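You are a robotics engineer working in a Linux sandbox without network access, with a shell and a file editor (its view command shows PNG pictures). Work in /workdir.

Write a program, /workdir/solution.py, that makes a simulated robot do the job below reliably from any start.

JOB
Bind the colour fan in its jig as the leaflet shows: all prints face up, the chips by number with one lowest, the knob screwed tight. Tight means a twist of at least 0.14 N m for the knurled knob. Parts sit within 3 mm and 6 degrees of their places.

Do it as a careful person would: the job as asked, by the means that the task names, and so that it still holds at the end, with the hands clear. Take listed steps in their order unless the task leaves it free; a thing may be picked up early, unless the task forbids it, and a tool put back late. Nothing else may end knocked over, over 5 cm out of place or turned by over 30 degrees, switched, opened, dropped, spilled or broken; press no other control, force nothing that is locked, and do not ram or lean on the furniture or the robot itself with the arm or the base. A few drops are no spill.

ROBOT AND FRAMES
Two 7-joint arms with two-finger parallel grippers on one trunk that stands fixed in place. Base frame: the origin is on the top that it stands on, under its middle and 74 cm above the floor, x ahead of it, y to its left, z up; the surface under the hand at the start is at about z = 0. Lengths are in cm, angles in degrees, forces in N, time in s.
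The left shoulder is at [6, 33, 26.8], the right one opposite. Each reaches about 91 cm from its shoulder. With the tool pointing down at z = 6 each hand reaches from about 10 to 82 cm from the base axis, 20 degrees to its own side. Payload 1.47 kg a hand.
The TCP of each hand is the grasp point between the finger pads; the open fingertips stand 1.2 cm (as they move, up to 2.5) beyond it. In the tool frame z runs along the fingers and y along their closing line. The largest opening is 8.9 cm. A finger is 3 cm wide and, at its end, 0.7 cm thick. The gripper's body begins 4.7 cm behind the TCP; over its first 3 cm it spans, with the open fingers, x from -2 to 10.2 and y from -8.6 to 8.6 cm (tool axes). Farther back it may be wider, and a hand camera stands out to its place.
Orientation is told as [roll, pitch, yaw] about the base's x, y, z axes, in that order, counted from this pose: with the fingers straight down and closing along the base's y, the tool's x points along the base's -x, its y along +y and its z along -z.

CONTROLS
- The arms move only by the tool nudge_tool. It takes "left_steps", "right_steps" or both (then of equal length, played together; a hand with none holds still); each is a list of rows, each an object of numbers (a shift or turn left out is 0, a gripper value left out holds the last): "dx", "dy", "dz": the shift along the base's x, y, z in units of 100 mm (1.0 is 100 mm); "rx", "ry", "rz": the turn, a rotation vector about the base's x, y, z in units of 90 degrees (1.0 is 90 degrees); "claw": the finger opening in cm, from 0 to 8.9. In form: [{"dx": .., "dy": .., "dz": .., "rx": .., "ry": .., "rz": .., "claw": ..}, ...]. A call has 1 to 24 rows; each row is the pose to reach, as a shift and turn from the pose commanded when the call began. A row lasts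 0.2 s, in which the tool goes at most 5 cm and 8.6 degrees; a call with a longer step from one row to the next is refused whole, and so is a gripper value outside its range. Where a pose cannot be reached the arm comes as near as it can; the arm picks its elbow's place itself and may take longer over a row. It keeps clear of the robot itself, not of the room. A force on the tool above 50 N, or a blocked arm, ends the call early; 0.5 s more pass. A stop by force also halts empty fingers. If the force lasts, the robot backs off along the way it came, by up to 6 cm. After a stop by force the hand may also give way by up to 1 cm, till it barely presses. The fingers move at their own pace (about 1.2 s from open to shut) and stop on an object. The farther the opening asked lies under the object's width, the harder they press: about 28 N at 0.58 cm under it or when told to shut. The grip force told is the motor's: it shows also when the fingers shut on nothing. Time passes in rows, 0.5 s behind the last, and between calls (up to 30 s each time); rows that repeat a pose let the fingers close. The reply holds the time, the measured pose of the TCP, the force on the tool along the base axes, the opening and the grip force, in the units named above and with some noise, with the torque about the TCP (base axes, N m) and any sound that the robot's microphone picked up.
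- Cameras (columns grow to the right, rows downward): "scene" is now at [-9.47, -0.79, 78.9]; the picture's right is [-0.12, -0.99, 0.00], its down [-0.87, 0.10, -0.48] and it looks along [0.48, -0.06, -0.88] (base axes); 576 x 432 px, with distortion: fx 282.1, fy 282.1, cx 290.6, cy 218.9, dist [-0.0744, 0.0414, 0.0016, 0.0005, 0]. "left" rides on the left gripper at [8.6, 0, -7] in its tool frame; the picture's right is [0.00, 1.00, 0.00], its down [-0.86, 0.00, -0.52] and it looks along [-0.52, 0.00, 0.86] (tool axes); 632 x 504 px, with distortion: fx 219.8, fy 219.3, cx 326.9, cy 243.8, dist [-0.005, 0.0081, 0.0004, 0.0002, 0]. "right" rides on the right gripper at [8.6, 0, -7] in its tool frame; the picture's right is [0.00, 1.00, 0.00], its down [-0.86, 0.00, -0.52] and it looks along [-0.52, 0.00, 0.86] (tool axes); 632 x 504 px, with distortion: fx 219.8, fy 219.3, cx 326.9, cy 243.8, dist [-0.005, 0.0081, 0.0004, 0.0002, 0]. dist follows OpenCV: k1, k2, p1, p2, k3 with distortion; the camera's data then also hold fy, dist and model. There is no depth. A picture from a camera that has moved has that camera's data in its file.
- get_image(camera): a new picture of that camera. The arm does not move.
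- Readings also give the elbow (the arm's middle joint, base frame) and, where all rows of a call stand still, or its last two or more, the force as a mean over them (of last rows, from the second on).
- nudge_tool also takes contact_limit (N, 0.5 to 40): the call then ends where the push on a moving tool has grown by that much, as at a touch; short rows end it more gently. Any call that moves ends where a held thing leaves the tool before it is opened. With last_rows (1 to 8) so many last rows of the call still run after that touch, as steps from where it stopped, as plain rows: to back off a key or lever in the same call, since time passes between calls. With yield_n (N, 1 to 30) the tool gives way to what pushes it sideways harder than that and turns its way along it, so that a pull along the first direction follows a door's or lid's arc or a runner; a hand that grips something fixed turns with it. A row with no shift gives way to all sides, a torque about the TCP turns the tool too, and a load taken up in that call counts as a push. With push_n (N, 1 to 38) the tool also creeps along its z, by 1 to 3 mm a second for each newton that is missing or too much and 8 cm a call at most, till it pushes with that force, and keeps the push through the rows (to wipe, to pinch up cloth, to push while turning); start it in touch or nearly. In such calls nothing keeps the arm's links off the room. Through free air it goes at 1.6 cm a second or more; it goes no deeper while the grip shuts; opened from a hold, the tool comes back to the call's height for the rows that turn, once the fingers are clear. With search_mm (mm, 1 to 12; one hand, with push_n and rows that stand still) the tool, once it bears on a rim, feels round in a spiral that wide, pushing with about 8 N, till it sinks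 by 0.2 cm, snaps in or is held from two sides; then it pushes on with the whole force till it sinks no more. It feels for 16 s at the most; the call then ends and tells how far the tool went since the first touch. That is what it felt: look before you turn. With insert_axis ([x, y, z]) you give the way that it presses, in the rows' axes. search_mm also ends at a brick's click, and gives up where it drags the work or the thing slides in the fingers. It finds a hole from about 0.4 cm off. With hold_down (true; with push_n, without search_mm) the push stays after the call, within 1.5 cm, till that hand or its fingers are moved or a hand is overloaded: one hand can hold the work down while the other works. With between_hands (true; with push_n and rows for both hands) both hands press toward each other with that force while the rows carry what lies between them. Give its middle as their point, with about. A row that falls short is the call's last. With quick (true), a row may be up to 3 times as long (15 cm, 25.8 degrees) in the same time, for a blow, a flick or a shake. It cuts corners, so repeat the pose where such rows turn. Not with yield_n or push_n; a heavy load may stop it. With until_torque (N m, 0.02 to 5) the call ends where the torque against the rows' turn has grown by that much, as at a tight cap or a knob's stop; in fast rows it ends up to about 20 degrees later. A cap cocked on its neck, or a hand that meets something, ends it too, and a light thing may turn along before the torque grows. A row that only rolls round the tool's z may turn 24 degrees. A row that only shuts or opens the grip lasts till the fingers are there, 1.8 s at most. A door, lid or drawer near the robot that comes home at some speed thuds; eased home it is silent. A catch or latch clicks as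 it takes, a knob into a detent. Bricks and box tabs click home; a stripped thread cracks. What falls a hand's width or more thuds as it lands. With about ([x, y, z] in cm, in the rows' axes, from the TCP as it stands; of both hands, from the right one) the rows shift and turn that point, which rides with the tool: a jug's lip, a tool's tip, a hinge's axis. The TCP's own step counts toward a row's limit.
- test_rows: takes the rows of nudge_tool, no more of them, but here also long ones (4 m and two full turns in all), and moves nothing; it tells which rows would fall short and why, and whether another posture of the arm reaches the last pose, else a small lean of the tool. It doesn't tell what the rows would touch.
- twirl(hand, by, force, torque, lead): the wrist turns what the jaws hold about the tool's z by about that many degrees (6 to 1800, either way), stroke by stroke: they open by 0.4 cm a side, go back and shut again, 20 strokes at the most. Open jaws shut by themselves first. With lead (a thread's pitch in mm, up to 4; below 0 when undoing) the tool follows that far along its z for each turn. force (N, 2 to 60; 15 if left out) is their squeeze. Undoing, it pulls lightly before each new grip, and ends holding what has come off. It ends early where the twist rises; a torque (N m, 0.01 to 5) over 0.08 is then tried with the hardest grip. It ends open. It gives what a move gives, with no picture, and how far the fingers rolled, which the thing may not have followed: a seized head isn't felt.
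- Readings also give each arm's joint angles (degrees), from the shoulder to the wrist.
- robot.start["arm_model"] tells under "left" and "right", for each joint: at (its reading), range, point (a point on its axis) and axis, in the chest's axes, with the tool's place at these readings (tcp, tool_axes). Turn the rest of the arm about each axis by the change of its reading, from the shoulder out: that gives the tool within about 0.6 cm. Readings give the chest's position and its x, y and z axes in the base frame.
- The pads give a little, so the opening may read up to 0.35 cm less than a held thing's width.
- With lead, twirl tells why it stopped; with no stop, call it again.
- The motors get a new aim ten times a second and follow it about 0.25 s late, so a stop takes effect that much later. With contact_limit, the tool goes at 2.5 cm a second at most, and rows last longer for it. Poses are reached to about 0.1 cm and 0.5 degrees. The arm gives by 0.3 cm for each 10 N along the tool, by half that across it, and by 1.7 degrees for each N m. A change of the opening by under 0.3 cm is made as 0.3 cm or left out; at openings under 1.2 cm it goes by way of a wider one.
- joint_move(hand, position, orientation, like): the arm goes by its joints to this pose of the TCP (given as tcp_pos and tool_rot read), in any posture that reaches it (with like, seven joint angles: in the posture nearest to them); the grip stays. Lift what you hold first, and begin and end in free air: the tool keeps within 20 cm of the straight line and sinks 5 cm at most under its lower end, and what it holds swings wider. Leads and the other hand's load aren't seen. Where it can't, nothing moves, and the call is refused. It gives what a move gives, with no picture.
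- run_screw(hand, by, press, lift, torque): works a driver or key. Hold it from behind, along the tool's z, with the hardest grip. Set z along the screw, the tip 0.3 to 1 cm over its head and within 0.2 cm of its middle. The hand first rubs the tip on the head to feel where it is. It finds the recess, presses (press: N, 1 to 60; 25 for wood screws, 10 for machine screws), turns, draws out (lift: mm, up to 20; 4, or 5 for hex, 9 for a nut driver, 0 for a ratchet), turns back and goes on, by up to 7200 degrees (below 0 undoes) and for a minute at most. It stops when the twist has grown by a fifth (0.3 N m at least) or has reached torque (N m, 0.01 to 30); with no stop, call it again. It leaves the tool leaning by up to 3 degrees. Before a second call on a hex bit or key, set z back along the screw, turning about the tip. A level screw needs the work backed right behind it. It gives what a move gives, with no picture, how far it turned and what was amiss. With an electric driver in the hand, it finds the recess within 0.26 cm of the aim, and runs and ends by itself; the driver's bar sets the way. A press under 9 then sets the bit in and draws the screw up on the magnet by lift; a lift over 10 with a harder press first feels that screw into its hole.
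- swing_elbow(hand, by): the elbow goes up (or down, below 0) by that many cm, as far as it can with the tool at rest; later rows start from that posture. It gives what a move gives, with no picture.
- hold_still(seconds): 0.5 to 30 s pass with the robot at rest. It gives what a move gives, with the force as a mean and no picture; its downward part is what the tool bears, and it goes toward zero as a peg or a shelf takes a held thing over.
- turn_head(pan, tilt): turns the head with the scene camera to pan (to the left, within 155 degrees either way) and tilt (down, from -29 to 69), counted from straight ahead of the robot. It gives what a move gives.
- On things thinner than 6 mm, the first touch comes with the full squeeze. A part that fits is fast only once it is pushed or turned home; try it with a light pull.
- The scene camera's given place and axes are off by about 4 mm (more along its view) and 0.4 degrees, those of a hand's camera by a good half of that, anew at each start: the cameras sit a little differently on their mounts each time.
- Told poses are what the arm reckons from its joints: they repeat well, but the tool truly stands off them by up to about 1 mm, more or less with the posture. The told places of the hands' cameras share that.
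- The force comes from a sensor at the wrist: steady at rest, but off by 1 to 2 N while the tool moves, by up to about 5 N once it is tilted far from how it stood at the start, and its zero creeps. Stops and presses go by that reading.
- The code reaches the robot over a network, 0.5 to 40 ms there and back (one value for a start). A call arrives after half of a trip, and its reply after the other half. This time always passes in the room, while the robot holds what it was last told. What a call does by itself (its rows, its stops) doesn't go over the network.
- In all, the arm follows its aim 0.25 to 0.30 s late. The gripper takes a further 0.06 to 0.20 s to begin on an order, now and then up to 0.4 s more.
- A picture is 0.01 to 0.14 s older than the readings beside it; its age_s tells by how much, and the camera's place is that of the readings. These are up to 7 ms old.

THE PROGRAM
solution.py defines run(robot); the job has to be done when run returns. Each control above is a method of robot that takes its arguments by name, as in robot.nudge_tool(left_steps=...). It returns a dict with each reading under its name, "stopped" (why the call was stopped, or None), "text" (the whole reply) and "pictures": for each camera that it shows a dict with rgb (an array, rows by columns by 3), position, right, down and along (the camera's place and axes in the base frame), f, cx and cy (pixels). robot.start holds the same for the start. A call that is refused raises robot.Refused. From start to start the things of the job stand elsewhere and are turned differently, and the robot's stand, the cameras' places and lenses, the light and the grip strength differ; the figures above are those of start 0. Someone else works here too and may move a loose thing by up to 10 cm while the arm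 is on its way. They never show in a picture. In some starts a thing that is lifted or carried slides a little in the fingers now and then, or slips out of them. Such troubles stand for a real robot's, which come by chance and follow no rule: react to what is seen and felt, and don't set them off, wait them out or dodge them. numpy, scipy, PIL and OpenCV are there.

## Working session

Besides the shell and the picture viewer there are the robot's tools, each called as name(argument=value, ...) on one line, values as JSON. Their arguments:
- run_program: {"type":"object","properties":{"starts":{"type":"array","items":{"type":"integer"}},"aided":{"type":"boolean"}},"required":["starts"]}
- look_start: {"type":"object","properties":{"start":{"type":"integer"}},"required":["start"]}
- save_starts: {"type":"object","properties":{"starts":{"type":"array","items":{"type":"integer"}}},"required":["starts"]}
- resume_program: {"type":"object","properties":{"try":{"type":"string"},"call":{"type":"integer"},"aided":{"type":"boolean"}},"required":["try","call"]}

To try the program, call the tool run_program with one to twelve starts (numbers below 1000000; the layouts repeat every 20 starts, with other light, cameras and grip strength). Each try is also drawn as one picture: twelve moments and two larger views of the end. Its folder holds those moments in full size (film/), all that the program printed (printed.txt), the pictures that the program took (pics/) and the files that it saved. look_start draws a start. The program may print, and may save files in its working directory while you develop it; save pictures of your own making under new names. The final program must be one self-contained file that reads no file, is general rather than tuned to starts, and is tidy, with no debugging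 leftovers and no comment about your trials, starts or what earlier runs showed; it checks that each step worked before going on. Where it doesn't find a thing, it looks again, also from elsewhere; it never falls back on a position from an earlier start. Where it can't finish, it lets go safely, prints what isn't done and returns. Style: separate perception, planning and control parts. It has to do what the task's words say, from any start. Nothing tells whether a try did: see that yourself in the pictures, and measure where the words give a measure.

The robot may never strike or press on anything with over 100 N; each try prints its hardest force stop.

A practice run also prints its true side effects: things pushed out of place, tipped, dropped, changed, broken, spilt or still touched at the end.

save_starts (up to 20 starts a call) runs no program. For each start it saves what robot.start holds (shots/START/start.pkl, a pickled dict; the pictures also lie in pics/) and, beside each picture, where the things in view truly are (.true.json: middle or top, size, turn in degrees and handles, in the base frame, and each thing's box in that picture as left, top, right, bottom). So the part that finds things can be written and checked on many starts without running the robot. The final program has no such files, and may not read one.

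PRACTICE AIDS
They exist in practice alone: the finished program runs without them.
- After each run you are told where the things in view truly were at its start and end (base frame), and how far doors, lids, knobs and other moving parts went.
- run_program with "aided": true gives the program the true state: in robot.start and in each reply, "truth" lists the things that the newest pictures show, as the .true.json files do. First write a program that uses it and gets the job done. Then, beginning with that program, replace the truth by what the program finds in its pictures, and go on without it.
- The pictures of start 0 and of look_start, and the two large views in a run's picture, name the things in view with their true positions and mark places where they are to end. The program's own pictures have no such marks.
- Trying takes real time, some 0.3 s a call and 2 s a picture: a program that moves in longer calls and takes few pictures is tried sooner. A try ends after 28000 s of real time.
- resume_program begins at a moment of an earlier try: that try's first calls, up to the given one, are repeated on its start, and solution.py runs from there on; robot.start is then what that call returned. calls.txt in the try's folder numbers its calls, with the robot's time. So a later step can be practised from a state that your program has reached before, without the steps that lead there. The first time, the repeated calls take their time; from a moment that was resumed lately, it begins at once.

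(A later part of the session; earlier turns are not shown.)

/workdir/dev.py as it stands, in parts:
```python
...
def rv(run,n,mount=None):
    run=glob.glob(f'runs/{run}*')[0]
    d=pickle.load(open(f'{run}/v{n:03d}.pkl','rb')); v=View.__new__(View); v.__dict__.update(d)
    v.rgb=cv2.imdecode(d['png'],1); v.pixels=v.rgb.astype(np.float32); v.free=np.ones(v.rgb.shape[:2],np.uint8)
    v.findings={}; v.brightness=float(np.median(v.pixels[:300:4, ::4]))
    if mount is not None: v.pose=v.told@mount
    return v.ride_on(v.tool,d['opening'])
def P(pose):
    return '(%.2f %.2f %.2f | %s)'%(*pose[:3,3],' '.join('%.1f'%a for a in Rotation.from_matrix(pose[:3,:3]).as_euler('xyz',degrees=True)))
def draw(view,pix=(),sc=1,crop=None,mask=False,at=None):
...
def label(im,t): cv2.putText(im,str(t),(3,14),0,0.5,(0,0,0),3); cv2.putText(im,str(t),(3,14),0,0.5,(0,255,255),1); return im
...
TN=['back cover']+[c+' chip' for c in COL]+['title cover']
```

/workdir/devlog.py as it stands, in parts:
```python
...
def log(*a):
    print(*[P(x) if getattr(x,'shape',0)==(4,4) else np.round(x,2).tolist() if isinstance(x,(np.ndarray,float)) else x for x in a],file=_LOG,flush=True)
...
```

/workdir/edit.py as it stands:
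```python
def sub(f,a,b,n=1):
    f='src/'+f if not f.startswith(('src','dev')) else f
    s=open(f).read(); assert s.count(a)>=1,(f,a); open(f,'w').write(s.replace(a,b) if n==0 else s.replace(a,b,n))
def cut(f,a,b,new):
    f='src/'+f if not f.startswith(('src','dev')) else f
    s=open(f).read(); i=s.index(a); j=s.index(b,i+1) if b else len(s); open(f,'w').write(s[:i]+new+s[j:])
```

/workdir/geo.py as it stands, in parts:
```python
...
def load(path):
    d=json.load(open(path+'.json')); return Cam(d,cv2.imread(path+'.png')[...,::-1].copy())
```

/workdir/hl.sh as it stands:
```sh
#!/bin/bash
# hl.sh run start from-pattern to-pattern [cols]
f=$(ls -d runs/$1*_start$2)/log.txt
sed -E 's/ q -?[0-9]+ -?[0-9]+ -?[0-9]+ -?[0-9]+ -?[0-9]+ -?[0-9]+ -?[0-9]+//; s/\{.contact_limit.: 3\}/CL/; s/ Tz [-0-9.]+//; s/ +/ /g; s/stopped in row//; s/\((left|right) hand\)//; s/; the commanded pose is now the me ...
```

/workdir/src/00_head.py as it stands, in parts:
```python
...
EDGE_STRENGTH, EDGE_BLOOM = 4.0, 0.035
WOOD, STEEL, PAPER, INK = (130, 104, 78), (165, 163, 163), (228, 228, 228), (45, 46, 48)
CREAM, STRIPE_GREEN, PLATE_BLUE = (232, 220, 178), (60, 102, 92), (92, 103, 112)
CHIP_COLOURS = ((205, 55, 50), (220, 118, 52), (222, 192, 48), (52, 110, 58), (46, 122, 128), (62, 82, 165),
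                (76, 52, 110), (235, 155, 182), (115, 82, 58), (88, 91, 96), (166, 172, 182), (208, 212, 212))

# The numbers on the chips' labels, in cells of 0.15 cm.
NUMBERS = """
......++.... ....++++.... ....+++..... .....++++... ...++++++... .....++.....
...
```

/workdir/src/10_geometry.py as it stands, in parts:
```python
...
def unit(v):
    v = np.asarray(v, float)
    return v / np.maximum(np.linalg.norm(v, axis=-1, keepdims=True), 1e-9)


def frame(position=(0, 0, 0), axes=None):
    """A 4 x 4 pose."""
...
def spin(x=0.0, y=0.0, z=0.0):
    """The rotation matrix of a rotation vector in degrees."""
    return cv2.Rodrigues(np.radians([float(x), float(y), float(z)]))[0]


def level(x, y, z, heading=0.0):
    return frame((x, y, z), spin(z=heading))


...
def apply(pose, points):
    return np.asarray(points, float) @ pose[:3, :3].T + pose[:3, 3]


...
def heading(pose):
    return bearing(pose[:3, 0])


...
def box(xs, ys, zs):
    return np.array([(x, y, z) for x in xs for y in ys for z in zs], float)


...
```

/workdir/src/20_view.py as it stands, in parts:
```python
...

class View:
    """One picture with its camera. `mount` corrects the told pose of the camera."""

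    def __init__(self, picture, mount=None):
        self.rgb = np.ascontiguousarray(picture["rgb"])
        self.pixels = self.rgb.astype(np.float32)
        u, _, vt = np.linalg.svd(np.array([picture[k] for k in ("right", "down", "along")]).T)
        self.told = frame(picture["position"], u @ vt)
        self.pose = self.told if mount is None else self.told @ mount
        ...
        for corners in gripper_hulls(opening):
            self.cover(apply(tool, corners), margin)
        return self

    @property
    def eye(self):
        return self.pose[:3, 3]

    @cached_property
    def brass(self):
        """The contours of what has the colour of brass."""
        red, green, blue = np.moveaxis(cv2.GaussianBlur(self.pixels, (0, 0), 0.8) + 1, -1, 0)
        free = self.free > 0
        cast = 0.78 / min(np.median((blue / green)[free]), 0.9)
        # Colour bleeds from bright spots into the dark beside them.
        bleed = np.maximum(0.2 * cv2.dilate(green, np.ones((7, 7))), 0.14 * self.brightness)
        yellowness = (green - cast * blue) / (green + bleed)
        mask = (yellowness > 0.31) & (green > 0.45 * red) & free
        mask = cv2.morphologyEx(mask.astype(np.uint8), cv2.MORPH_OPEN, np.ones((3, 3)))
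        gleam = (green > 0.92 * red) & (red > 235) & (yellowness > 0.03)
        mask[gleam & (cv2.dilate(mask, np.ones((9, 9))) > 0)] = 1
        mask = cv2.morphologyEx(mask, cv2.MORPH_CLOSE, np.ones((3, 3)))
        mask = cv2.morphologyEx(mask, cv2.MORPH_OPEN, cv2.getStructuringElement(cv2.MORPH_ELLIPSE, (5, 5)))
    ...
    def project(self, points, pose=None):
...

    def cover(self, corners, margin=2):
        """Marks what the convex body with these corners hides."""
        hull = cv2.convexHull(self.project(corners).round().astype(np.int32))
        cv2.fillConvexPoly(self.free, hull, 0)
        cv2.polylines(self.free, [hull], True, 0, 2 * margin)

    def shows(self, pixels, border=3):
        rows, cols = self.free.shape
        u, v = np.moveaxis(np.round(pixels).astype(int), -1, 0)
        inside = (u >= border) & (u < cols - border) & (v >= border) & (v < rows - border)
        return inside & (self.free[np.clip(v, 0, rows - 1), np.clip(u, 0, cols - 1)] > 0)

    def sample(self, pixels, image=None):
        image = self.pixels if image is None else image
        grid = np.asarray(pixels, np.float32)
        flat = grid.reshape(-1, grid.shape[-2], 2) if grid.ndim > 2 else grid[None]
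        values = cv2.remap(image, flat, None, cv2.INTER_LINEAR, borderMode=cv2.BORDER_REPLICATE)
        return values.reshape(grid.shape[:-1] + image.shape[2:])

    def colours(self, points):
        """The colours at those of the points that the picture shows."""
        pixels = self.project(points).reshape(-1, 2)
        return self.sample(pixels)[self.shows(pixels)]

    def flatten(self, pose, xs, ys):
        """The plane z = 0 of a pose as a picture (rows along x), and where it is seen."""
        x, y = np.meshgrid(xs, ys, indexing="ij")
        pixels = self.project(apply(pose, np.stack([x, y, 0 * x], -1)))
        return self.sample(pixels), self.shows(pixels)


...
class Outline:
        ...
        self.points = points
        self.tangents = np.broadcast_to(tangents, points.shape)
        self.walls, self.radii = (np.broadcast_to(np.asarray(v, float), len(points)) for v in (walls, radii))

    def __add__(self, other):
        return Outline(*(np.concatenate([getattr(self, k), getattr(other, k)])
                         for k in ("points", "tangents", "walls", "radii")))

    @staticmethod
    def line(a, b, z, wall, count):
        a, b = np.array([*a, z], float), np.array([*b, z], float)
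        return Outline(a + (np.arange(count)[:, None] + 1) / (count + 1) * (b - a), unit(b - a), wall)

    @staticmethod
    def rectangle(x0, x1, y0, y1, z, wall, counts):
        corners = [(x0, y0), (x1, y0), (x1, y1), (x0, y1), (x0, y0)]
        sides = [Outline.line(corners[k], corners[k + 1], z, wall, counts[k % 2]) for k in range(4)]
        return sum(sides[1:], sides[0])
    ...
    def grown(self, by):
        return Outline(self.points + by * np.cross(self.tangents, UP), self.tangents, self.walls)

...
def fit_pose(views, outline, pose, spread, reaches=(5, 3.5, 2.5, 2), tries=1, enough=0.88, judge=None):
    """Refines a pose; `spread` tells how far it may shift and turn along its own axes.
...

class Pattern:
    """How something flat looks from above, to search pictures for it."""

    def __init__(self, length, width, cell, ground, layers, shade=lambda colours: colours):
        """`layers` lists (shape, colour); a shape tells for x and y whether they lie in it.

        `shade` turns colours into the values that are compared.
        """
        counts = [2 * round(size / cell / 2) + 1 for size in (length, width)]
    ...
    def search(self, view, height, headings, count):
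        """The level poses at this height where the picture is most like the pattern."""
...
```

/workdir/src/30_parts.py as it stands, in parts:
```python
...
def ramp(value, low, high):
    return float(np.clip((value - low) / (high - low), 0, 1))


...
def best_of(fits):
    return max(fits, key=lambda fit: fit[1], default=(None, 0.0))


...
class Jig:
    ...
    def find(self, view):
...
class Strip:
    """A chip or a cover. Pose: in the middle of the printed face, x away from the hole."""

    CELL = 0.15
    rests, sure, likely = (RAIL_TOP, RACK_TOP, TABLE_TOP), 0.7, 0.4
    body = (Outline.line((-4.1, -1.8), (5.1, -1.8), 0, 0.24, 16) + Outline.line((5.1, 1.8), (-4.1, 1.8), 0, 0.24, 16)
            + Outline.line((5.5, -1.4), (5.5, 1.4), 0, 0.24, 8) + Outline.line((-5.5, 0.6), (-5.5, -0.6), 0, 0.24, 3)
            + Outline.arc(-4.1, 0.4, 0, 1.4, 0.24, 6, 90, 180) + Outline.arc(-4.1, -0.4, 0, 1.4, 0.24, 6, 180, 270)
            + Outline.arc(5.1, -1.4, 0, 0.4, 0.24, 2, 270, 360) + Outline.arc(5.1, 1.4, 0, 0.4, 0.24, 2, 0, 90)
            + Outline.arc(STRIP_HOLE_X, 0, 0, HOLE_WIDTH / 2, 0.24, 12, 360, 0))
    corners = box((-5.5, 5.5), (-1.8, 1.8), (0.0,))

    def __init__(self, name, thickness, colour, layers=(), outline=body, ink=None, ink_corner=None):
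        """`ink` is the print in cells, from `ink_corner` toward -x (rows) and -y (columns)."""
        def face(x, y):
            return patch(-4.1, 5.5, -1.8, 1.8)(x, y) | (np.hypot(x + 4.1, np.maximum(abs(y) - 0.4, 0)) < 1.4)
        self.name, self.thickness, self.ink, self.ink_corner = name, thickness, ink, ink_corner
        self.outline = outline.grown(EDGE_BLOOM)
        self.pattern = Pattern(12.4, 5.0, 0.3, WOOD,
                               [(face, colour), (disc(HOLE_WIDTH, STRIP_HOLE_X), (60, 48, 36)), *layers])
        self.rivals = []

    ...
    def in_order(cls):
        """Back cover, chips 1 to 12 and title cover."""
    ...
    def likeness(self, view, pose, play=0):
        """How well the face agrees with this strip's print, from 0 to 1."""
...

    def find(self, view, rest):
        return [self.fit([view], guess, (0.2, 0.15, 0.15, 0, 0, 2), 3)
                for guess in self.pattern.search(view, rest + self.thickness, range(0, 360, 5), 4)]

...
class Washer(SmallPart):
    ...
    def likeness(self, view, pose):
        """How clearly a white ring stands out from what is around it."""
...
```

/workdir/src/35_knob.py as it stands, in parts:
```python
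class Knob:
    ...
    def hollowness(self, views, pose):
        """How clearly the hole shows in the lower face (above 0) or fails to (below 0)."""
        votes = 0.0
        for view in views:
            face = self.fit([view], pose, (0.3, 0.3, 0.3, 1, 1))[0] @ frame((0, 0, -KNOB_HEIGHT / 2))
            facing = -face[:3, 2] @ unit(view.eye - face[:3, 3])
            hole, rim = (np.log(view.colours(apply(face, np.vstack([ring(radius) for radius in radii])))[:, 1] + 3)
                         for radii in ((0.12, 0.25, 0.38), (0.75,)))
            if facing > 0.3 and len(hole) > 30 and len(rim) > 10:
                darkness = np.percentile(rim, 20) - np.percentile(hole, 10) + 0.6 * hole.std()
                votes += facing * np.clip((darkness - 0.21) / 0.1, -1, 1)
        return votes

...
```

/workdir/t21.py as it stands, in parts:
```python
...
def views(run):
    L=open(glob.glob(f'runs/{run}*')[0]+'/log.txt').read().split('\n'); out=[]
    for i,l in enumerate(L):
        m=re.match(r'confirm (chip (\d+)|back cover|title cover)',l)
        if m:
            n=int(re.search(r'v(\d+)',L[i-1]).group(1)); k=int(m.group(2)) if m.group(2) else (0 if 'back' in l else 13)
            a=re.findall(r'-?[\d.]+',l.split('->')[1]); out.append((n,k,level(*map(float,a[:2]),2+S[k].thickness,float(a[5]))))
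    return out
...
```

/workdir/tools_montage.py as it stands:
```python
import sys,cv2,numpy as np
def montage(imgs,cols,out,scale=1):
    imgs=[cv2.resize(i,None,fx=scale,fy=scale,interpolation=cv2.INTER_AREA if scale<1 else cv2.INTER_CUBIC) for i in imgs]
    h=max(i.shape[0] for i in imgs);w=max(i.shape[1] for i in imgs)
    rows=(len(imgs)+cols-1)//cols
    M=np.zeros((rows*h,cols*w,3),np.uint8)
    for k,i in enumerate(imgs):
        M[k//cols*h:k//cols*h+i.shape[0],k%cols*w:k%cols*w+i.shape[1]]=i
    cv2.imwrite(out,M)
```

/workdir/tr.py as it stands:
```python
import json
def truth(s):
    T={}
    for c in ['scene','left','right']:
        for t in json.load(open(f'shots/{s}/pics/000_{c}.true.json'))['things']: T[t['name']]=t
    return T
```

```bash
cd /workdir && for s in 5 8; do ./hl.sh 019 $s "===== chip 2" "gauge" 170 | grep -v -e joint -e nudge; done;  ./hl.sh 019 26 "===== chip 8" "insert" 170 | grep -v -e joint
```

```text
========= chip 2
locate chip 2 24 (42.33 32.13 2.22 | 0.0 0.0 -85.4) 0.0
locate chip 2 20 (29.29 -20.17 2.32 | 0.0 0.0 -0.1) 0.0
 #110 look right v028 
locate chip 2 28 (43.53 -20.22 2.38 | 0.0 0.0 -0.1) 0.0
 #112 look right v029 
locate chip 2 29 (43.95 -18.99 0.22 | 0.0 0.0 -0.2) 0.23
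 #114 look right v030 
locate chip 2 30 (29.30 -13.57 2.33 | 0.0 0.0 -0.1) 0.0
 #116 look right v031 
locate chip 2 31 (43.52 -20.27 2.35 | 0.0 0.0 0.0) 0.0
 #118 look right v032 
locate chip 2 32 (43.03 -20.32 2.18 | 0.0 0.0 0.0) 0.0
 #120 look right v033 
locate chip 2 33 (30.75 -1.09 2.58 | 0.0 0.0 0.3) 0.0
 #122 look right v034 
locate chip 2 34 (25.03 20.01 1.58 | 0.0 0.0 7.4) 0.86
 #124 look right v035 
 #127 look left v036 
confirm chip 2 (25.03 20.01 1.58 | 0.0 0.0 7.4) -> (25.21 19.60 1.44 | 0.0 0.0 6.7) 0.0
MISHAP chip 2 the chip 2 is not where it was seen
 #130 look left v037 
locate chip 2 37 (25.96 19.21 2.30 | 0.0 0.0 8.8) 1.0
 #133 look left v038 
confirm chip 2 (25.96 19.21 2.30 | 0.0 0.0 8.8) -> (25.95 19.22 2.24 | 0.0 0.0 8.8) 0.97
 #139 look left v039 
========= chip 2
locate chip 2 24 (29.91 31.54 2.30 | 0.0 0.0 -172.8) 0.0
locate chip 2 20 (23.99 -20.01 2.19 | 0.0 0.0 -3.3) 0.0
 #109 look right v028 
locate chip 2 28 (38.22 -20.97 2.22 | 0.0 0.0 -3.3) 0.0
 #111 look right v029 
locate chip 2 29 (38.31 -20.96 2.33 | 0.0 0.0 -3.3) 0.77
 #114 look right v030 
confirm chip 2 (38.31 -20.96 2.33 | 0.0 0.0 -3.3) -> (38.29 -21.02 2.24 | 0.0 0.0 -3.3) 0.0
MISHAP chip 2 the chip 2 is not where it was seen
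 #117 look right v031 
locate chip 2 31 (38.63 -22.45 1.32 | 0.0 0.0 20.2) 0.09
 #119 look right v032 
locate chip 2 32 (38.93 -22.67 1.37 | 0.0 0.0 17.5) 0.13
 #121 look right v033 
locate chip 2 33 (38.34 -21.04 2.27 | 0.0 0.0 -3.1) 0.0
 #123 look right v034 
locate chip 2 34 (38.21 -20.94 2.19 | 0.0 0.0 -3.4) 0.0
 #125 look right v035 
locate chip 2 35 (38.28 -20.90 2.19 | 0.0 0.0 -3.3) 0.75
 #128 look right v036 
confirm chip 2 (38.28 -20.90 2.19 | 0.0 0.0 -3.3) -> (38.31 -21.00 2.24 | 0.0 0.0 -3.3) 0.0
MISHAP chip 2 the chip 2 is not where it was seen
 #131 look right v037 
locate chip 2 37 (38.30 -21.01 2.21 | 0.0 0.0 -3.3) 0.0
 #133 look right v038 
locate chip 2 38 (38.88 -22.46 2.20 | 0.0 0.0 20.7) 0.02
 #135 look right v039 
locate chip 2 39 (38.99 -21.82 0.24 | 0.0 0.0 19.6) 0.02
 #137 look right v040 
locate chip 2 40 (38.23 -20.94 2.22 | 0.0 0.0 -3.4) 0.0
 #139 look right v041 
locate chip 2 41 (30.78 -32.03 2.20 | 0.0 0.0 -156.7) 0.12
 #141 look right v042 
locate chip 2 42 (24.40 -13.43 2.45 | 0.0 0.0 -3.5) 0.0
 #143 look right v043 
locate chip 2 43 (38.38 -21.00 2.28 | 0.0 0.0 -3.3) 0.0
 #145 look right v044 
locate chip 2 44 (37.84 -21.00 2.04 | 0.0 0.0 -3.3) 0.0
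 #147 look right v045 
locate chip 2 45 (25.66 -0.81 2.48 | 0.0 0.0 0.7) 0.0
 #149 look right v046 
locate chip 2 46 (23.51 17.62 2.16 | 0.0 0.0 7.2) 0.93
 #151 look right v047 
 #154 look left v048 
confirm chip 2 (23.51 17.62 2.16 | 0.0 0.0 7.2) -> (23.89 17.49 2.24 | 0.0 0.0 6.9) 1.0
 #160 look left v049 
========= chip 8
locate chip 8 43 (21.39 14.94 2.16 | 0.0 0.0 -1.6) 0.78
 #214 l nudge t 299.3 26.12 -1.03 13.92 | 0.3 0.4 179.7 F -0.2 0.5 -0.2 gap 5.12 0.0 
 #216 l nudge t 302.0 21.86 15.01 8.75 | -0.2 -0.1 178.0 F -0.2 0.5 0.3 gap 5.12 0.0 
 #217 look left v051 
confirm chip 8 (21.39 14.94 2.16 | 0.0 0.0 -1.6) -> (21.61 15.10 2.24 | 0.0 0.0 -1.7) 0.45
 #218 l nudge t 303.1 22.15 15.08 5.95 | 0.2 0.0 178.6 F -0.2 0.5 0.0 gap 5.12 0.0 
 #219 l nudge CL t 305.8 22.17 15.05 4.12 | 0.2 0.0 178.6 F -0.3 0.1 0.2 gap 5.12 0.2 
 #220 l nudge t 306.8 22.03 15.06 4.34 | -0.2 -0.3 178.1 F -0.2 0.4 0.1 gap 5.12 0.2 
 #221 l nudge t 308.2 22.05 15.07 4.45 | -0.3 0.2 178.0 F 0.0 -0.1 2.8 gap 3.6 17.0 
 #222 l nudge t 310.8 25.97 -0.88 10.05 | -0.3 -0.2 179.2 F -0.2 0.6 -0.1 gap 3.6 17.3 
 #223 look left v052 
gauge (0.03 0.13 -0.02 | -0.1 0.7 -0.7) 0.15
MISHAP chip 8 it is not seen in the fingers
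 #224 l nudge t 313.6 22.01 15.13 5.39 | -0.3 0.4 178.1 F -0.3 0.6 0.1 gap 3.6 17.7 
 #225 l nudge CL t 316.3 22.07 15.08 4.46 | -0.3 0.3 178.1 F -0.5 0.4 0.7 gap 3.6 17.3 STOP  11 : TOUCH 
 #226 l nudge t 317.6 22.07 15.08 4.45 | -0.3 0.3 178.1 F -0.2 0.5 0.3 gap 4.83 0.1 
 #227 l nudge t 319.0 22.05 15.09 14.06 | -0.3 0.4 178.1 F -0.3 0.6 0.1 gap 4.83 0.1 
 #229 look left v053 
locate chip 8 53 (22.03 28.34 2.19 | 0.0 0.0 -1.8) 0.0
 #231 look left v054 
locate chip 8 54 (36.45 21.26 1.99 | 0.0 0.0 178.2) 0.17
 #233 look left v055 
locate chip 8 55 (36.59 21.70 1.71 | 0.0 0.0 178.5) 0.11
 #235 look left v056 
 #237 look right v057 
locate chip 8 57 (21.42 -13.70 1.50 | 0.0 0.0 5.9) 0.9
 #239 r nudge t 343.0 20.71 -13.77 8.17 | -0.2 -0.2 -174.0 F -0.2 -0.6 0.5 gap 5.12 0.1 
 #240 look right v058 
confirm chip 8 (21.42 -13.70 1.50 | 0.0 0.0 5.9) -> (21.25 -13.62 1.00 | 0.0 6.0 7.9) 0.0
MISHAP chip 8 the chip 8 is not where it was seen
 #241 r nudge t 344.2 20.74 -13.78 13.99 | -0.3 -0.1 -174.0 F -0.2 -0.7 0.7 gap 5.12 0.1 
 #243 look right v059 
locate chip 8 59 (22.04 -14.36 2.26 | 0.0 0.0 6.9) 1.0
 #245 r nudge t 349.5 23.78 -14.08 8.92 | -0.2 -0.1 -173.3 F -0.1 -0.9 0.5 gap 5.12 0.2 
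 #246 look right v060 
confirm chip 8 (22.04 -14.36 2.26 | 0.0 0.0 6.9) -> (22.06 -14.37 2.24 | 0.0 0.0 6.8) 0.99
 #247 r nudge t 350.5 23.73 -14.23 5.98 | -0.2 0.1 -172.8 F -0.2 -0.8 0.6 gap 5.12 0.1 
 #248 r nudge CL t 353.3 23.76 -14.21 4.1 | -0.2 0.1 -173.3 F -0.2 -1.0 0.7 gap 5.12 0.0 
 #249 r nudge t 354.3 23.76 -14.15 4.33 | 0.4 -0.1 -173.3 F -0.4 -0.8 0.5 gap 5.12 0.1 
 #250 r nudge t 355.8 23.76 -14.15 4.33 | 0.4 -0.1 -173.3 F -0.2 -0.8 0.7 gap 3.6 17.3 
 #251 r nudge t 358.0 27.47 -0.74 9.93 | 0.2 0.1 179.9 F -0.2 -0.9 0.5 gap 3.6 17.7 
 #252 look right v061 
gauge (-0.04 0.09 -0.03 | 0.0 0.4 0.5) 0.97
 #253 r nudge t 359.1 27.47 -0.98 9.8 | 0.6 0.4 179.4 F 0.1 -0.9 0.6 gap 3.6 17.5 
 #254 r nudge CL t 363.0 27.54 -0.92 7.99 | 0.6 0.4 179.4 F -0.1 -0.7 0.6 gap 3.6 17.7 
 #255 r nudge CL t 364.8 27.44 -0.93 6.59 | 0.6 0.4 179.4 F 0.1 -0.8 0.5 gap 3.6 17.7 
```

```bash
cd /workdir && cat > /tmp/a.py <<'E'
from dev import *
ims=[label(draw(rv(r,n)),n) for r,n in (('019_start5',24),('019_start5',2),('019_start4',103),('019_start26',51))]
cv2.imwrite('v/a.png',np.vstack([np.hstack(ims[:2]),np.hstack(ims[2:])]))
E
PYTHONPATH=. python3 /tmp/a.py; python3 - <<'E'
import json,glob
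for f in glob.glob('/workdir/shots/4/pics/*scene*.true.json'):
    d=json.load(open(f)); print(type(d)); print(json.dumps(d)[:900])
    print([t['name'] if isinstance(t,dict) else t for t in (d if isinstance(d,list) else d.get('things',d))])
E
```

```text
<class 'dict'>
{"time_s": 0.0, "things": [{"name": "binding post", "centre": [37.4, -31.4, 3.9], "size": [1.6, 1.6, 5.5], "yaw": 83.0, "tilt": 0, "foot_top_z": [1.2, 6.7], "box": [354, 125, 363, 137]}, {"name": "back cover", "centre": [36.6, 27.5, 2.2], "size": [3.6, 11.0, 0.3], "yaw": -90.0, "tilt": 0, "foot_top_z": [2.0, 2.3], "box": [142, 194, 166, 236]}, {"name": "red chip", "centre": [29.5, -25.3, 2.1], "size": [3.6, 11.0, 0.2], "yaw": -90.0, "tilt": 0, "foot_top_z": [2.0, 2.3], "box": [335, 146, 362, 187]}, {"name": "orange chip", "centre": [22.4, 14.2, 2.1], "size": [3.6, 11.0, 0.2], "yaw": -90.0, "tilt": 0, "foot_top_z": [2.0, 2.3], "box": [206, 225, 232, 268]}, {"name": "yellow chip", "centre": [43.7, -25.3, 2.1], "size": [3.6, 11.0, 0.2], "yaw": -90.0, "tilt": 0, "foot_top_z": [2.0, 2.3], "box": [315, 100, 341, 139]}, {"name": "green chip", "centre": [36.7, 7.7, 2.1], "size": [3.6, 11.0, 0.2]
['binding post', 'back cover', 'red chip', 'orange chip', 'yellow chip', 'green chip', 'teal chip', 'blue chip', 'purple chip', 'pink chip', 'brown chip', 'grey chip', 'silver chip', 'white chip', 'title cover', 'nylon washer']Traceback (most recent call last):
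  File "/tmp/a.py", line 1, in <module>
    from dev import *
  File "/workdir/dev.py", line 2, in <module>
    exec(''.join(open(f).read() for f in sorted(glob.glob('/workdir/src/*.py'))))
    ~~~~^^^^^^^^^^^^^^^^^^^^^^^^^^^^^^^^^^^^^^^^^^^^^^^^^^^^^^^^^^^^^^^^^^^^^^^^^
  File "<string>", line 6, in <module>
ModuleNotFoundError: No module named 'cv2'
```

View /workdir/v/a.png

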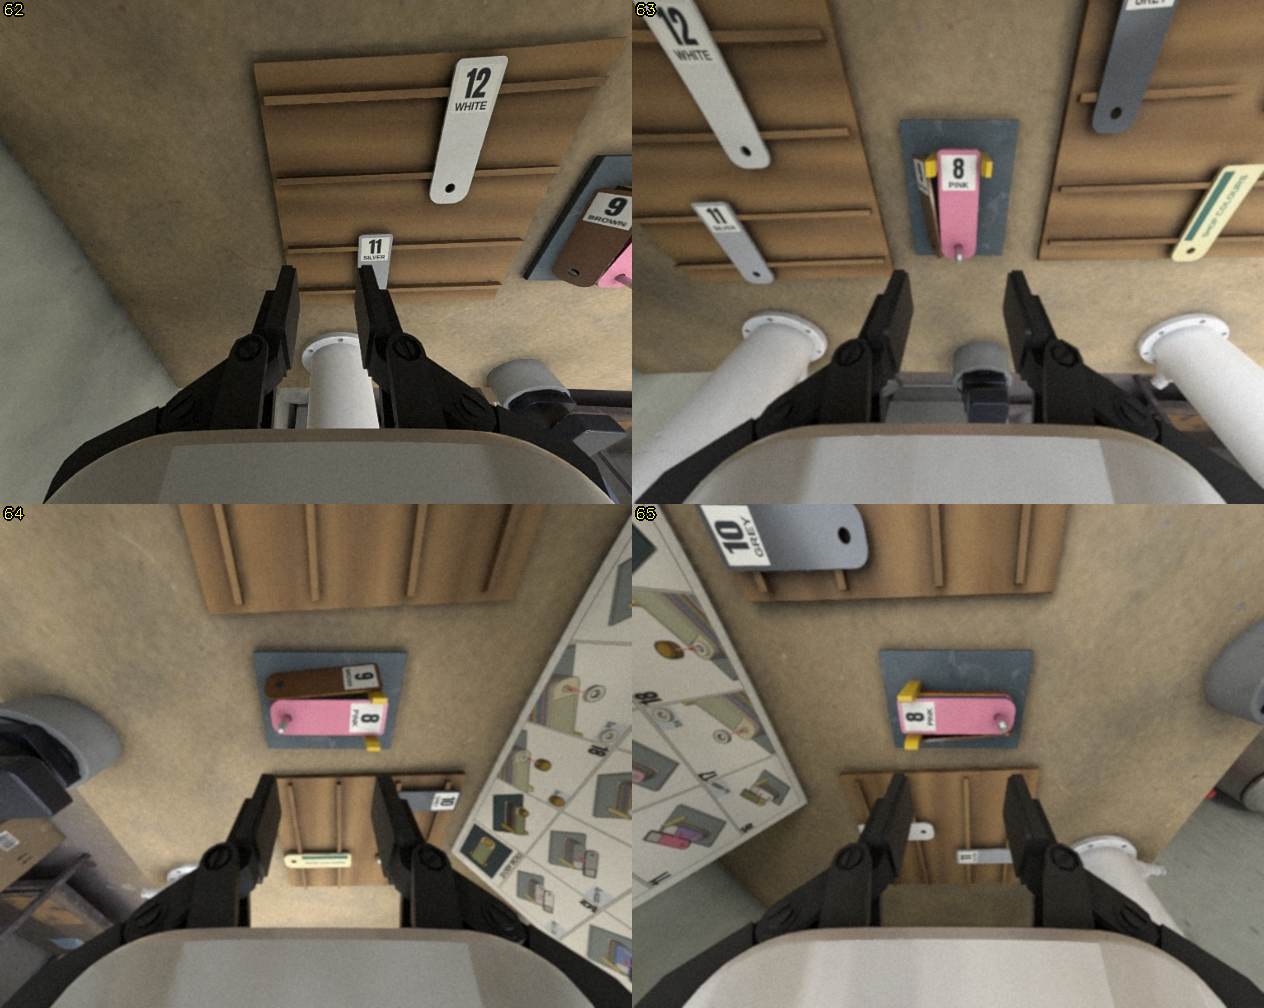

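```bash
cd /workdir && python3 - <<'E'
from dev import *
ims=[label(draw(rv(r,n)),n) for r,n in (('019_start5',24),('019_start5',2),('019_start4',103),('019_start26',51))]
montage(ims,2,'v/a.png',0.8)
E
```

```text
(no output)
```

View /workdir/v/a.png

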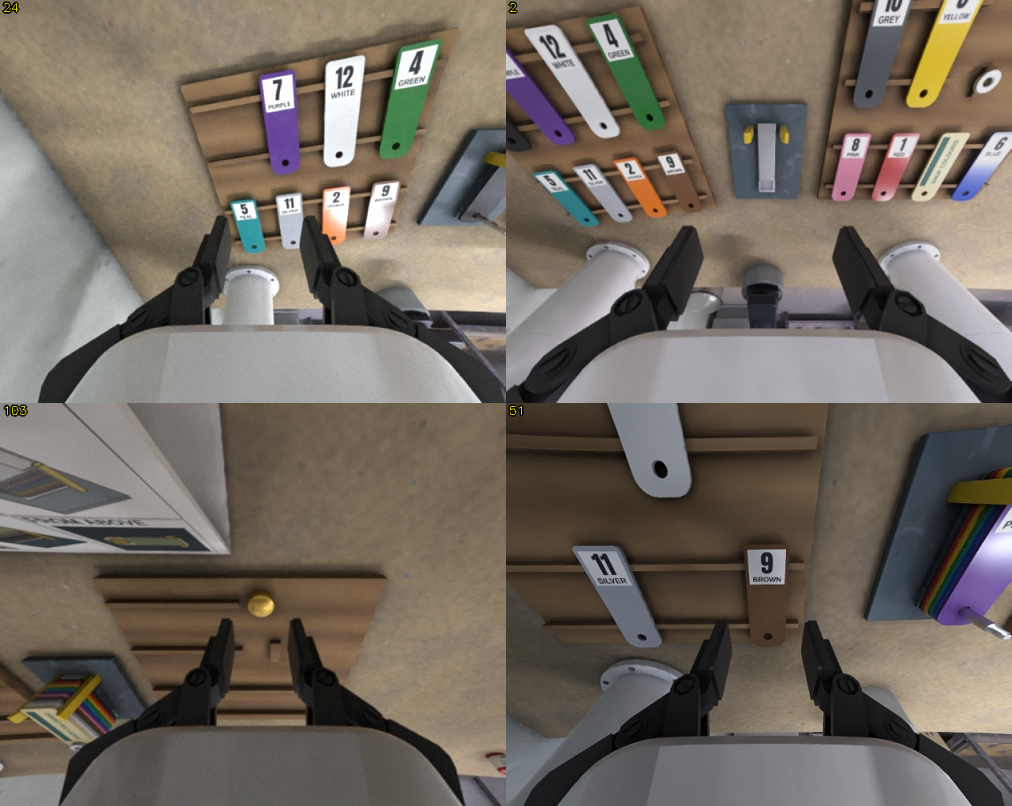

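```bash
cd /workdir && cat tr.py && ls runs && cat > sset.py <<'E'
"""data set: (run, view number, strip index, fitted pose) for strips still on their racks"""
from dev import *
import re
S=Strip.in_order()
def build():
    out=[]
    for f in sorted(glob.glob('runs/01[4-9]_start*/log.txt')+glob.glob('runs/02*_start*/log.txt')):
        run=f.split('/')[1]; s=int(run.split('start')[1])
        if s>39: continue
        T={t['name']:t for g in glob.glob(f'shots/{s}/pics/*.true.json') for t in json.load(open(g))['things']}
        step=-1; calib=set()
        for l in open(f):
            if l.startswith('====='): step+=1
            if l.startswith('CALIB'): calib.add(l.split()[1])
            m=re.search(r'look (\w+) v(\d+)',l)
            if not m or m[1] not in calib: continue
            n=int(m[2])
            if n%2 and step>1: continue
            v=rv(run,n)
            for k in range(max(step,0),14):
                t=T.get(TN[k])
                if not t: continue
                pose=level(t['centre'][0],t['centre'][1],2+S[k].thickness,t['yaw']+90)
                px=v.project(apply(pose,Strip.corners))
                if v.shows(px).sum()<3 or np.linalg.norm(pose[:3,3]-v.eye)>45: continue
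                p,q=fit_pose([v],S[k].outline,pose,(0.1,0.1,0,0,0,0.7),tries=2)
                if q>0.6: out.append((run,n,k,p,q))
    return out
if __name__=='__main__':
    o=build(); pickle.dump(o,open('sset.pkl','wb')); print(len(o))
E
time python3 sset.py
```

```text
import json
def truth(s):
    T={}
    for c in ['scene','left','right']:
        for t in json.load(open(f'shots/{s}/pics/000_{c}.true.json'))['things']: T[t['name']]=t
    return T
002_start1
003_start0
004_start0
005_start1
005_start10
005_start12
005_start16
005_start17
005_start3
005_start6
005_start7
005_start9
006_start0
006_start16
006_start18
008_start0
009_start0
010_start0
011_start0
012_start0
013_start0
014_start0
015_start0
015_start3
016_start1
016_start2
016_start6
016_start7
017_start1
018_start13
018_start26
018_start37
018_start9
019_start10
019_start11
019_start26
019_start4
019_start5
019_start8
2052
real	0m29.380s
user	0m28.065s
sys	0m0.525s
```

```bash
cd /workdir && cat > t35.py <<'E'
from dev import *
D=pickle.load(open('sset.pkl','rb')); S=Strip.in_order()
rows=[]; cache={}
for run,n,k,p,q in D:
    if (run,n) not in cache: cache={(run,n):rv(run,n)}
    v=cache[run,n]
    body=v.colours(apply(p,box(np.arange(-3,1.6,0.5),(-1.1,-0.4,0.4,1.1) if k<13 else (-1.4,-1.2),(0,))))
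    lab=v.colours(apply(p,box(np.arange(3.2,4.9,0.3),(-1.2,1.2),(0,))))
    if len(body)<12 or len(lab)<6: continue
    o=np.argsort(body.min(1)); b=np.median(body[o[:len(o)//3]],0)
    lk=[c.likeness(v,p,1) for c in S[1:13]] if 1<=k<=12 else None
    rows.append((run,n,k,b,np.median(lab,0),np.linalg.norm(p[:3,3]-v.eye),lk,v.brightness))
pickle.dump(rows,open('t35.pkl','wb'))
for k in range(14):
    R=[r for r in rows if r[2]==k]
    ratio=np.array([r[3]/r[4] for r in R]); b=np.array([r[3] for r in R]); l=np.array([r[4] for r in R])
    s=f'{TN[k]:12s} n={len(R)} body{np.median(b,0).round()} lab{np.median(l,0).round()} ratio p5{np.percentile(ratio,5,0)} p50{np.median(ratio,0)} p95{np.percentile(ratio,95,0)}'
    if R[0][6]:
        lead=np.array([r[6][k-1]-max(np.delete(r[6],k-1)) for r in R]); s+=f' lead p2 {np.percentile(lead,2):.2f} p20 {np.percentile(lead,20):.2f} p50 {np.median(lead):.2f}'
    print(s)
E
python3 t35.py
```

```text
back cover   n=15 body[37. 36. 39.] lab[38. 38. 40.] ratio p5[0.91 0.92 0.9 ] p50[1.   1.01 1.01] p95[1.05 1.08 1.06]
red chip     n=175 body[179.  54.  54.] lab[241. 237. 240.] ratio p5[0.69 0.17 0.16] p50[0.76 0.24 0.23] p95[0.87 0.3  0.29] lead p2 0.00 p20 0.17 p50 0.20
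orange chip  n=86 body[193. 105.  51.] lab[209. 208. 211.] ratio p5[0.85 0.46 0.19] p50[0.92 0.5  0.24] p95[1.   0.6  0.39] lead p2 0.00 p20 0.12 p50 0.16
yellow chip  n=124 body[207. 174.  43.] lab[211. 215. 218.] ratio p5[0.89 0.76 0.18] p50[0.97 0.82 0.2 ] p95[1.03 0.91 0.36] lead p2 0.05 p20 0.09 p50 0.10
green chip   n=66 body[52. 93. 58.] lab[178. 181. 182.] ratio p5[0.22 0.46 0.26] p50[0.27 0.51 0.3 ] p95[0.43 0.63 0.44] lead p2 0.00 p20 0.13 p50 0.15
teal chip    n=68 body[ 41. 111. 115.] lab[187. 189. 189.] ratio p5[0.17 0.55 0.57] p50[0.21 0.58 0.61] p95[0.26 0.63 0.66] lead p2 0.03 p20 0.06 p50 0.09
blue chip    n=155 body[ 66.  90. 177.] lab[253. 251. 249.] ratio p5[0.19 0.29 0.67] p50[0.27 0.37 0.73] p95[0.47 0.53 0.9 ] lead p2 0.00 p20 0.01 p50 0.02
purple chip  n=73 body[ 74.  50. 104.] lab[181. 181. 181.] ratio p5[0.36 0.23 0.53] p50[0.4  0.27 0.58] p95[0.44 0.31 0.62] lead p2 0.21 p20 0.25 p50 0.27
pink chip    n=348 body[221. 143. 173.] lab[241. 238. 239.] ratio p5[0.82 0.53 0.64] p50[0.94 0.62 0.74] p95[1.   0.73 0.83] lead p2 -0.00 p20 0.03 p50 0.04
brown chip   n=277 body[105.  76.  57.] lab[207. 206. 211.] ratio p5[0.46 0.33 0.24] p50[0.49 0.35 0.27] p95[0.64 0.53 0.5 ] lead p2 0.00 p20 0.02 p50 0.04
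grey chip    n=161 body[79. 83. 90.] lab[205. 207. 209.] ratio p5[0.34 0.35 0.38] p50[0.39 0.4  0.43] p95[0.47 0.48 0.51] lead p2 0.00 p20 0.19 p50 0.21
silver chip  n=160 body[144. 147. 155.] lab[200. 198. 197.] ratio p5[0.65 0.66 0.71] p50[0.73 0.74 0.78] p95[0.81 0.83 0.85] lead p2 0.00 p20 0.17 p50 0.24
white chip   n=103 body[177. 178. 179.] lab[184. 183. 186.] ratio p5[0.9  0.9  0.92] p50[0.95 0.96 0.98] p95[1.02 1.03 1.05] lead p2 0.15 p20 0.19 p50 0.20
title cover  n=203 body[228. 215. 170.] lab[151. 163. 140.] ratio p5[0.96 0.95 0.95] p50[1.53 1.32 1.24] p95[2.4  1.75 1.48]
```

```bash
cd /workdir && for f in runs/01[4-9]*/log.txt; do grep -B1 -A14 "left the tool" $f | grep -E "nudge.*gap 3\.[0-9]+ 1[0-9]|left the tool|^locate" | head -8 | sed -E 's/ F .*(gap [0-9.]+ [0-9.]+).* q [-0-9 ]+/ \1 /' | cut -c1-150 | sed "s|^|${f:5:11} |"; done; grep -n "twirl" runs/019_start4/log.txt | sed -E 's/ q [-0-9 ]+/ /' | cut -c1-420
```

```text
016_start2/   #196 r nudge  t 260.5 23.05 -40.5 4.51 | 0.2 -11.7 172.6 gap 3.6 17.6 
016_start2/   #197 r nudge  t 262.4 24.99 -21.6 10.3 | 0.6 -11.7 176.3 gap 3.19 0.1 STOP stopped in row 8 (right hand): the held thing left the tool; the commande
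016_start2/ locate chip 6 46 (22.74 -27.67 2.42 | 0.0 0.0 -6.8) 1.0
016_start2/   #207 r nudge  t 276.3 22.82 -27.7 4.44 | 0.0 -20.0 173.1 gap 3.6 17.5 
016_start2/   #208 r nudge  t 279.3 25.74 -5.97 10.06 | -0.1 -19.9 -179.8 gap 3.6 16.6 
018_start13   #162 l nudge  t 231.8 25.81 40.74 4.31 | -0.4 0.0 -177.0 gap 3.6 16.0 
018_start13   #163 l nudge  t 233.5 26.6 36.0 10.18 | -0.2 0.2 -177.6 gap 3.12 0.1 STOP stopped in row 4 (left hand): the held thing left the tool; the commanded 
018_start13 locate chip 5 41 (25.07 41.15 2.41 | 0.0 0.0 6.5) 1.0
018_start13   #173 l nudge  t 247.7 24.9 41.22 4.46 | -0.2 -11.9 -173.2 gap 3.6 16.1 
018_start13   #174 l nudge  t 250.4 28.41 20.86 10.22 | 0.0 -12.2 -177.8 gap 3.24 0.0 STOP stopped in row 9 (left hand): the held thing left the tool; the command
018_start13 locate chip 5 43 (28.46 23.99 2.73 | 0.0 0.0 4.2) 1.0
018_start13   #184 l nudge  t 265.1 30.26 24.2 4.74 | 0.1 0.1 -175.1 gap 3.24 2.5 STOP stopped in row 2 (left hand): the held thing left the tool; the commanded p
018_start13 locate chip 5 45 (28.40 24.36 2.74 | 0.0 0.0 4.3) 1.0
019_start11   #251 l nudge  t 357.3 26.26 16.57 4.4 | 0.2 0.0 -177.3 gap 3.6 16.4 
019_start11   #252 l nudge  t 359.1 31.08 4.06 10.0 | -0.1 -0.3 179.8 gap 3.36 0.0 STOP stopped in row 8 (left hand): the held thing left the tool; the commanded 
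019_start11 locate chip 9 63 (36.75 20.42 1.36 | 0.0 0.0 106.6) 0.07
019_start11 locate chip 9 64 (30.28 6.96 0.33 | 0.0 0.0 1.9) 0.24
019_start11 locate chip 9 65 (34.06 22.73 0.15 | 0.0 0.0 63.8) 0.04
019_start4/   #216 r nudge {'contact_limit': 3} t 303.1 31.09 -6.03 7.93 | -0.1 0.1 -179.9 gap 3.59 16.2 
019_start4/   #217 r nudge {'contact_limit': 3} t 305.1 31.15 -5.97 6.24 | -0.1 0.1 -179.9 gap 2.96 0.4 STOP stopped in row 8 (right hand): the held thing left th
019_start4/ locate chip 6 51 (30.68 -6.02 3.62 | 0.0 0.0 -0.3) 0.9
019_start4/   #228 r nudge  t 320.1 29.97 -6.09 5.9 | 0.0 0.3 179.5 gap 3.59 18.6 
645:  #495 r twirl {'by': 720, 'torque': 0.2, 'lead': 1.25, 'force': 15} t 737.4 26.71 -6.03 9.19 | 0.7 -0.1 179.2 F -0.2 0.0 -0.2 Tz 0.01 gap 3.69 0.0 fingers rolled: 720.0 strokes: 6
646:  #496 r twirl {'by': 720, 'torque': 0.2, 'lead': 1.25, 'force': 15} t 788.4 26.79 -6.02 8.93 | 1.1 -0.7 178.6 F -0.2 0.3 -0.1 Tz 0.01 gap 3.64 0.1 fingers rolled: 720.0 strokes: 6
648:  #498 r twirl {'by': 720, 'torque': 0.2, 'lead': 1.25, 'force': 15} t 847.9 26.72 -5.95 8.67 | 0.5 0.4 -159.4 F -0.1 0.4 -0.1 Tz 0.01 gap 3.59 0.0 STOP the twist at the wrist rose to the torque asked for fingers rolled: 696.0 strokes: 7 stopped: the twist at the wrist rose to the torque asked for
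649:  #499 r twirl {'by': 720, 'torque': 0.2, 'lead': 1.25, 'force': 15} t 861.7 26.71 -6.0 8.63 | 0.1 0.4 169.5 F -0.1 0.3 -0.3 Tz 0.01 gap 3.64 0.0 STOP the twist at the wrist rose to the torque asked for fingers rolled: 26.0 strokes: 2 stopped: the twist at the wrist rose to the torque asked for
```

```bash
cd /workdir && cp -r src src_bak19 && python3 - <<'E'
from edit import *
cut('00_head.py','CHIP_COLOURS = ','\n# The numbers','''CHIP_COLOURS = ((173, 55, 52), (210, 114, 55), (221, 187, 46), (62, 116, 68), (48, 132, 139), (58, 80, 164),
                (91, 62, 132), (214, 141, 169), (112, 80, 62), (89, 91, 98), (166, 169, 178), (217, 219, 223))
''')
sub('20_view.py','''    @cached_property
    def brass(self):''','''    @cached_property
    def tones(self):
        """The smoothed picture in a scale on which light and shade only add a constant."""
        return tone(cv2.GaussianBlur(self.pixels, (0, 0), 1.0) * WOOD[1] / self.brightness)

    @cached_property
    def brass(self):''')
sub('20_view.py','''class View:''','''def tone(colours):
    return np.log(np.asarray(colours, np.float32) + 15)


class View:''')
sub('20_view.py','''    def cover(self, corners''','''    def facing(self, pose):
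        """The cosine of the angle at which the plane z = 0 of a pose is seen."""
        return float(pose[:3, 2] @ unit(self.eye - pose[:3, 3]))

    def cover(self, corners''')
sub('20_view.py','''class Pattern:''','''def evolve(rate, spread, count):
    """A few unlike sets of values (near zero, by `spread`) that rate highest, by random search."""
    random, spread = np.random.default_rng(0), np.asarray(spread, float)
    values = random.normal(size=(20000, len(spread))) * spread
    for kept, reach in zip((600, 400, 250, 150, 100, 60, 40), np.geomspace(0.25, 0.03, 7)):
        parents = values[np.argsort(-rate(values))[:kept]]
        broods = parents[:, None] + random.normal(size=(kept, 24, len(spread))) * spread * reach
        broods[:, 0] = parents
        values = broods[np.arange(kept), rate(broods.reshape(-1, len(spread))).reshape(kept, -1).argmax(1)]
    best = []
    for candidate in values[np.argsort(-rate(values))]:
        if len(best) < count and all(np.linalg.norm((candidate - other) / spread) > 0.5 for other in best):
            best.append(candidate)
    return best


class Pattern:''')
sub('35_knob.py','facing = -face[:3, 2] @ unit(view.eye - face[:3, 3])','facing = -view.facing(face)')
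sub('30_parts.py','''        self.outline = outline.grown(EDGE_BLOOM)
''','''        self.colour = np.array(colour, float)
        self.outline = outline.grown(EDGE_BLOOM)
        self.bare = np.array([point for point in self.inside if not any(shape(*point[:2]) for shape, _ in layers)])
        self.back = self if ink is None else Strip(name, thickness, colour)
''')
sub('30_parts.py','''    corners = box((-5.5, 5.5), (-1.8, 1.8), (0.0,))
''','''    corners = box((-5.5, 5.5), (-1.8, 1.8), (0.0,))
    inside = np.vstack([box((-4.2, -3, -1.5, 0, 1.5), (-1.3, 1.3), (0,)), box((-5, -2, 0.8), (0,), (0,))])
    outside = np.vstack([box((-4.2, -3, -1.5, 0, 1.5), (-2.35, 2.35), (0,)), box((-6.1, 6.1), (-0.6, 0.6), (0,))])
''')
cut('30_parts.py','    @staticmethod\n    def plainness','    def find(self, view, rest):\n        return [self.fit','''    def strangeness(self, tones):
        """How far tones are from the strip's own, light and shade allowed for."""
        gaps = tones - tone(self.colour)
        light = gaps.mean(-1)
        return np.linalg.norm(gaps - light[..., None], axis=-1) + 0.5 * np.maximum(np.abs(light) - 0.35, 0)

    def plainness(self, view, pose):
        """Near one for a face of the strip's colour without print."""
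        face, seen = view.flatten(pose, np.arange(-3.0, 5.1, 0.15), np.arange(-1.3, 1.31, 0.15))
        if seen.mean() < 0.6:
            return 0.0
        tones = tone(face * WOOD[1] / view.brightness)
        printed = (tones - cv2.GaussianBlur(tones, (0, 0), 4))[seen].std()
        return ramp(printed, 0.13, 0.07) * ramp(np.percentile(self.strangeness(tones[seen]), 20), 0.45, 0.2)

    def colour_gap(self, view, pose):
        """How far a chip's colour, taken against its white label, is from this chip's; gleam allowed for."""
        body = view.colours(apply(pose, self.bare))
        label = view.colours(apply(pose, box((3.4, 4.0, 4.6), (-1.2, 1.2), (0,))))
        if len(body) < 4 or len(label) < 2:
            return 0.0
        dullest = np.median(body[np.argsort(body.min(-1))[:4]], 0) / (np.median(label, 0) + 1)
        own = self.colour / PAPER
        return min(np.linalg.norm(own + gleam * (1 - own) - dullest) + 0.2 * gleam for gleam in (0, 0.15, 0.3, 0.45))

    def fit(self, views, pose, spread, tries=1):
        """The quality is low if the last picture shows the print or the colour of another strip."""
        def judge(fitted):
            return ramp(self.likeness(views[-1], fitted), 0.2, 0.85)
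        pose, quality = fit_pose(views, self.outline, pose, spread, tries=tries, judge=judge)
        if self.ink is None:
            turned = fit_pose(views, self.outline, pose @ level(0, 0, 0, 180), spread, tries=tries, judge=judge)
            pose, quality = max((pose, quality), turned, key=lambda fitted: fitted[1])
        if self.rivals:
            scores = {chip: chip.likeness(views[-1], pose, 1) - 0.5 * chip.colour_gap(views[-1], pose)
                      for chip in self.rivals}
            quality *= ramp(scores[self] - max(scores.values()), -0.06, -0.01)
        return pose, quality

    def patchiness(self, view, places, turns):
        """For many poses: how well a patch of the strip's shape and colour stands out there."""
        pixels = view.project(places[:, None] + np.vstack([self.bare, self.outside]) @ turns.transpose(0, 2, 1))
        tones, count = view.sample(pixels, view.tones), len(self.bare)
        own = tones[:, :count].mean(1)
        alike = np.where(view.shows(pixels), 1 / (1 + np.sum((tones - own[:, None]) ** 2, -1) / 0.05), 0.5)
        return alike[:, :count].mean(1) * (1 - alike[:, count:].mean(1)) / (1 + (self.strangeness(own) / 0.25) ** 2)

    def survey(self, views, pose):
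        """The pose by pictures from several sides, however the strip lies near where it was expected."""
        def poses(values):
            turns = Rotation.from_euler("xyz", values[:, 3:] + (0, 0, heading(pose)), degrees=True).as_matrix()
            return np.r_[pose[:2, 3], 2.8] + values[:, :3], turns

        def rate(values):
            return sum(self.patchiness(view, *poses(values)) for view in views)
        fits = []
        for guess in map(frame, *poses(np.array(evolve(rate, (3.5, 3.5, 2, 40, 14, 45), 5)))):
            if sum(view.facing(guess) for view in views) < 0:
                guess = guess @ frame(axes=spin(x=180))
            facing = sorted((view for view in views if view.facing(guess) > 0.2), key=lambda view: view.facing(guess))
            for side in {self, self.back} if facing else ():
                found, quality = side.fit(facing, guess, (0.4, 0.25, 0.25, 8, 3, 3), 6)
                fits.append((found if side is self else self.overturned(found), quality))
        return best_of(fits)

    def overturned(self, pose):
        """The pose of the other face."""
        return pose @ frame((0, 0, -self.thickness), spin(x=180))

''')
E
cat > t36.py <<'E'
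from dev import *
S=Strip.in_order()
V=[rv('019_start11',n) for n in (63,64,65)]
t=time.time(); p,q=S[9].survey(V,level(30.6,4,2,0)); print(P(p),q,time.time()-t)
ims=[draw(v,[S[9].outline.seen(v,p)[0]],3,(70,60)) for v in V]
montage(ims,3,'v/a.png')
E
python3 t36.py
```

```text
(31.58 -7.48 1.86 | 153.7 -1.0 2.3) 0.49 4.399251937866211
```

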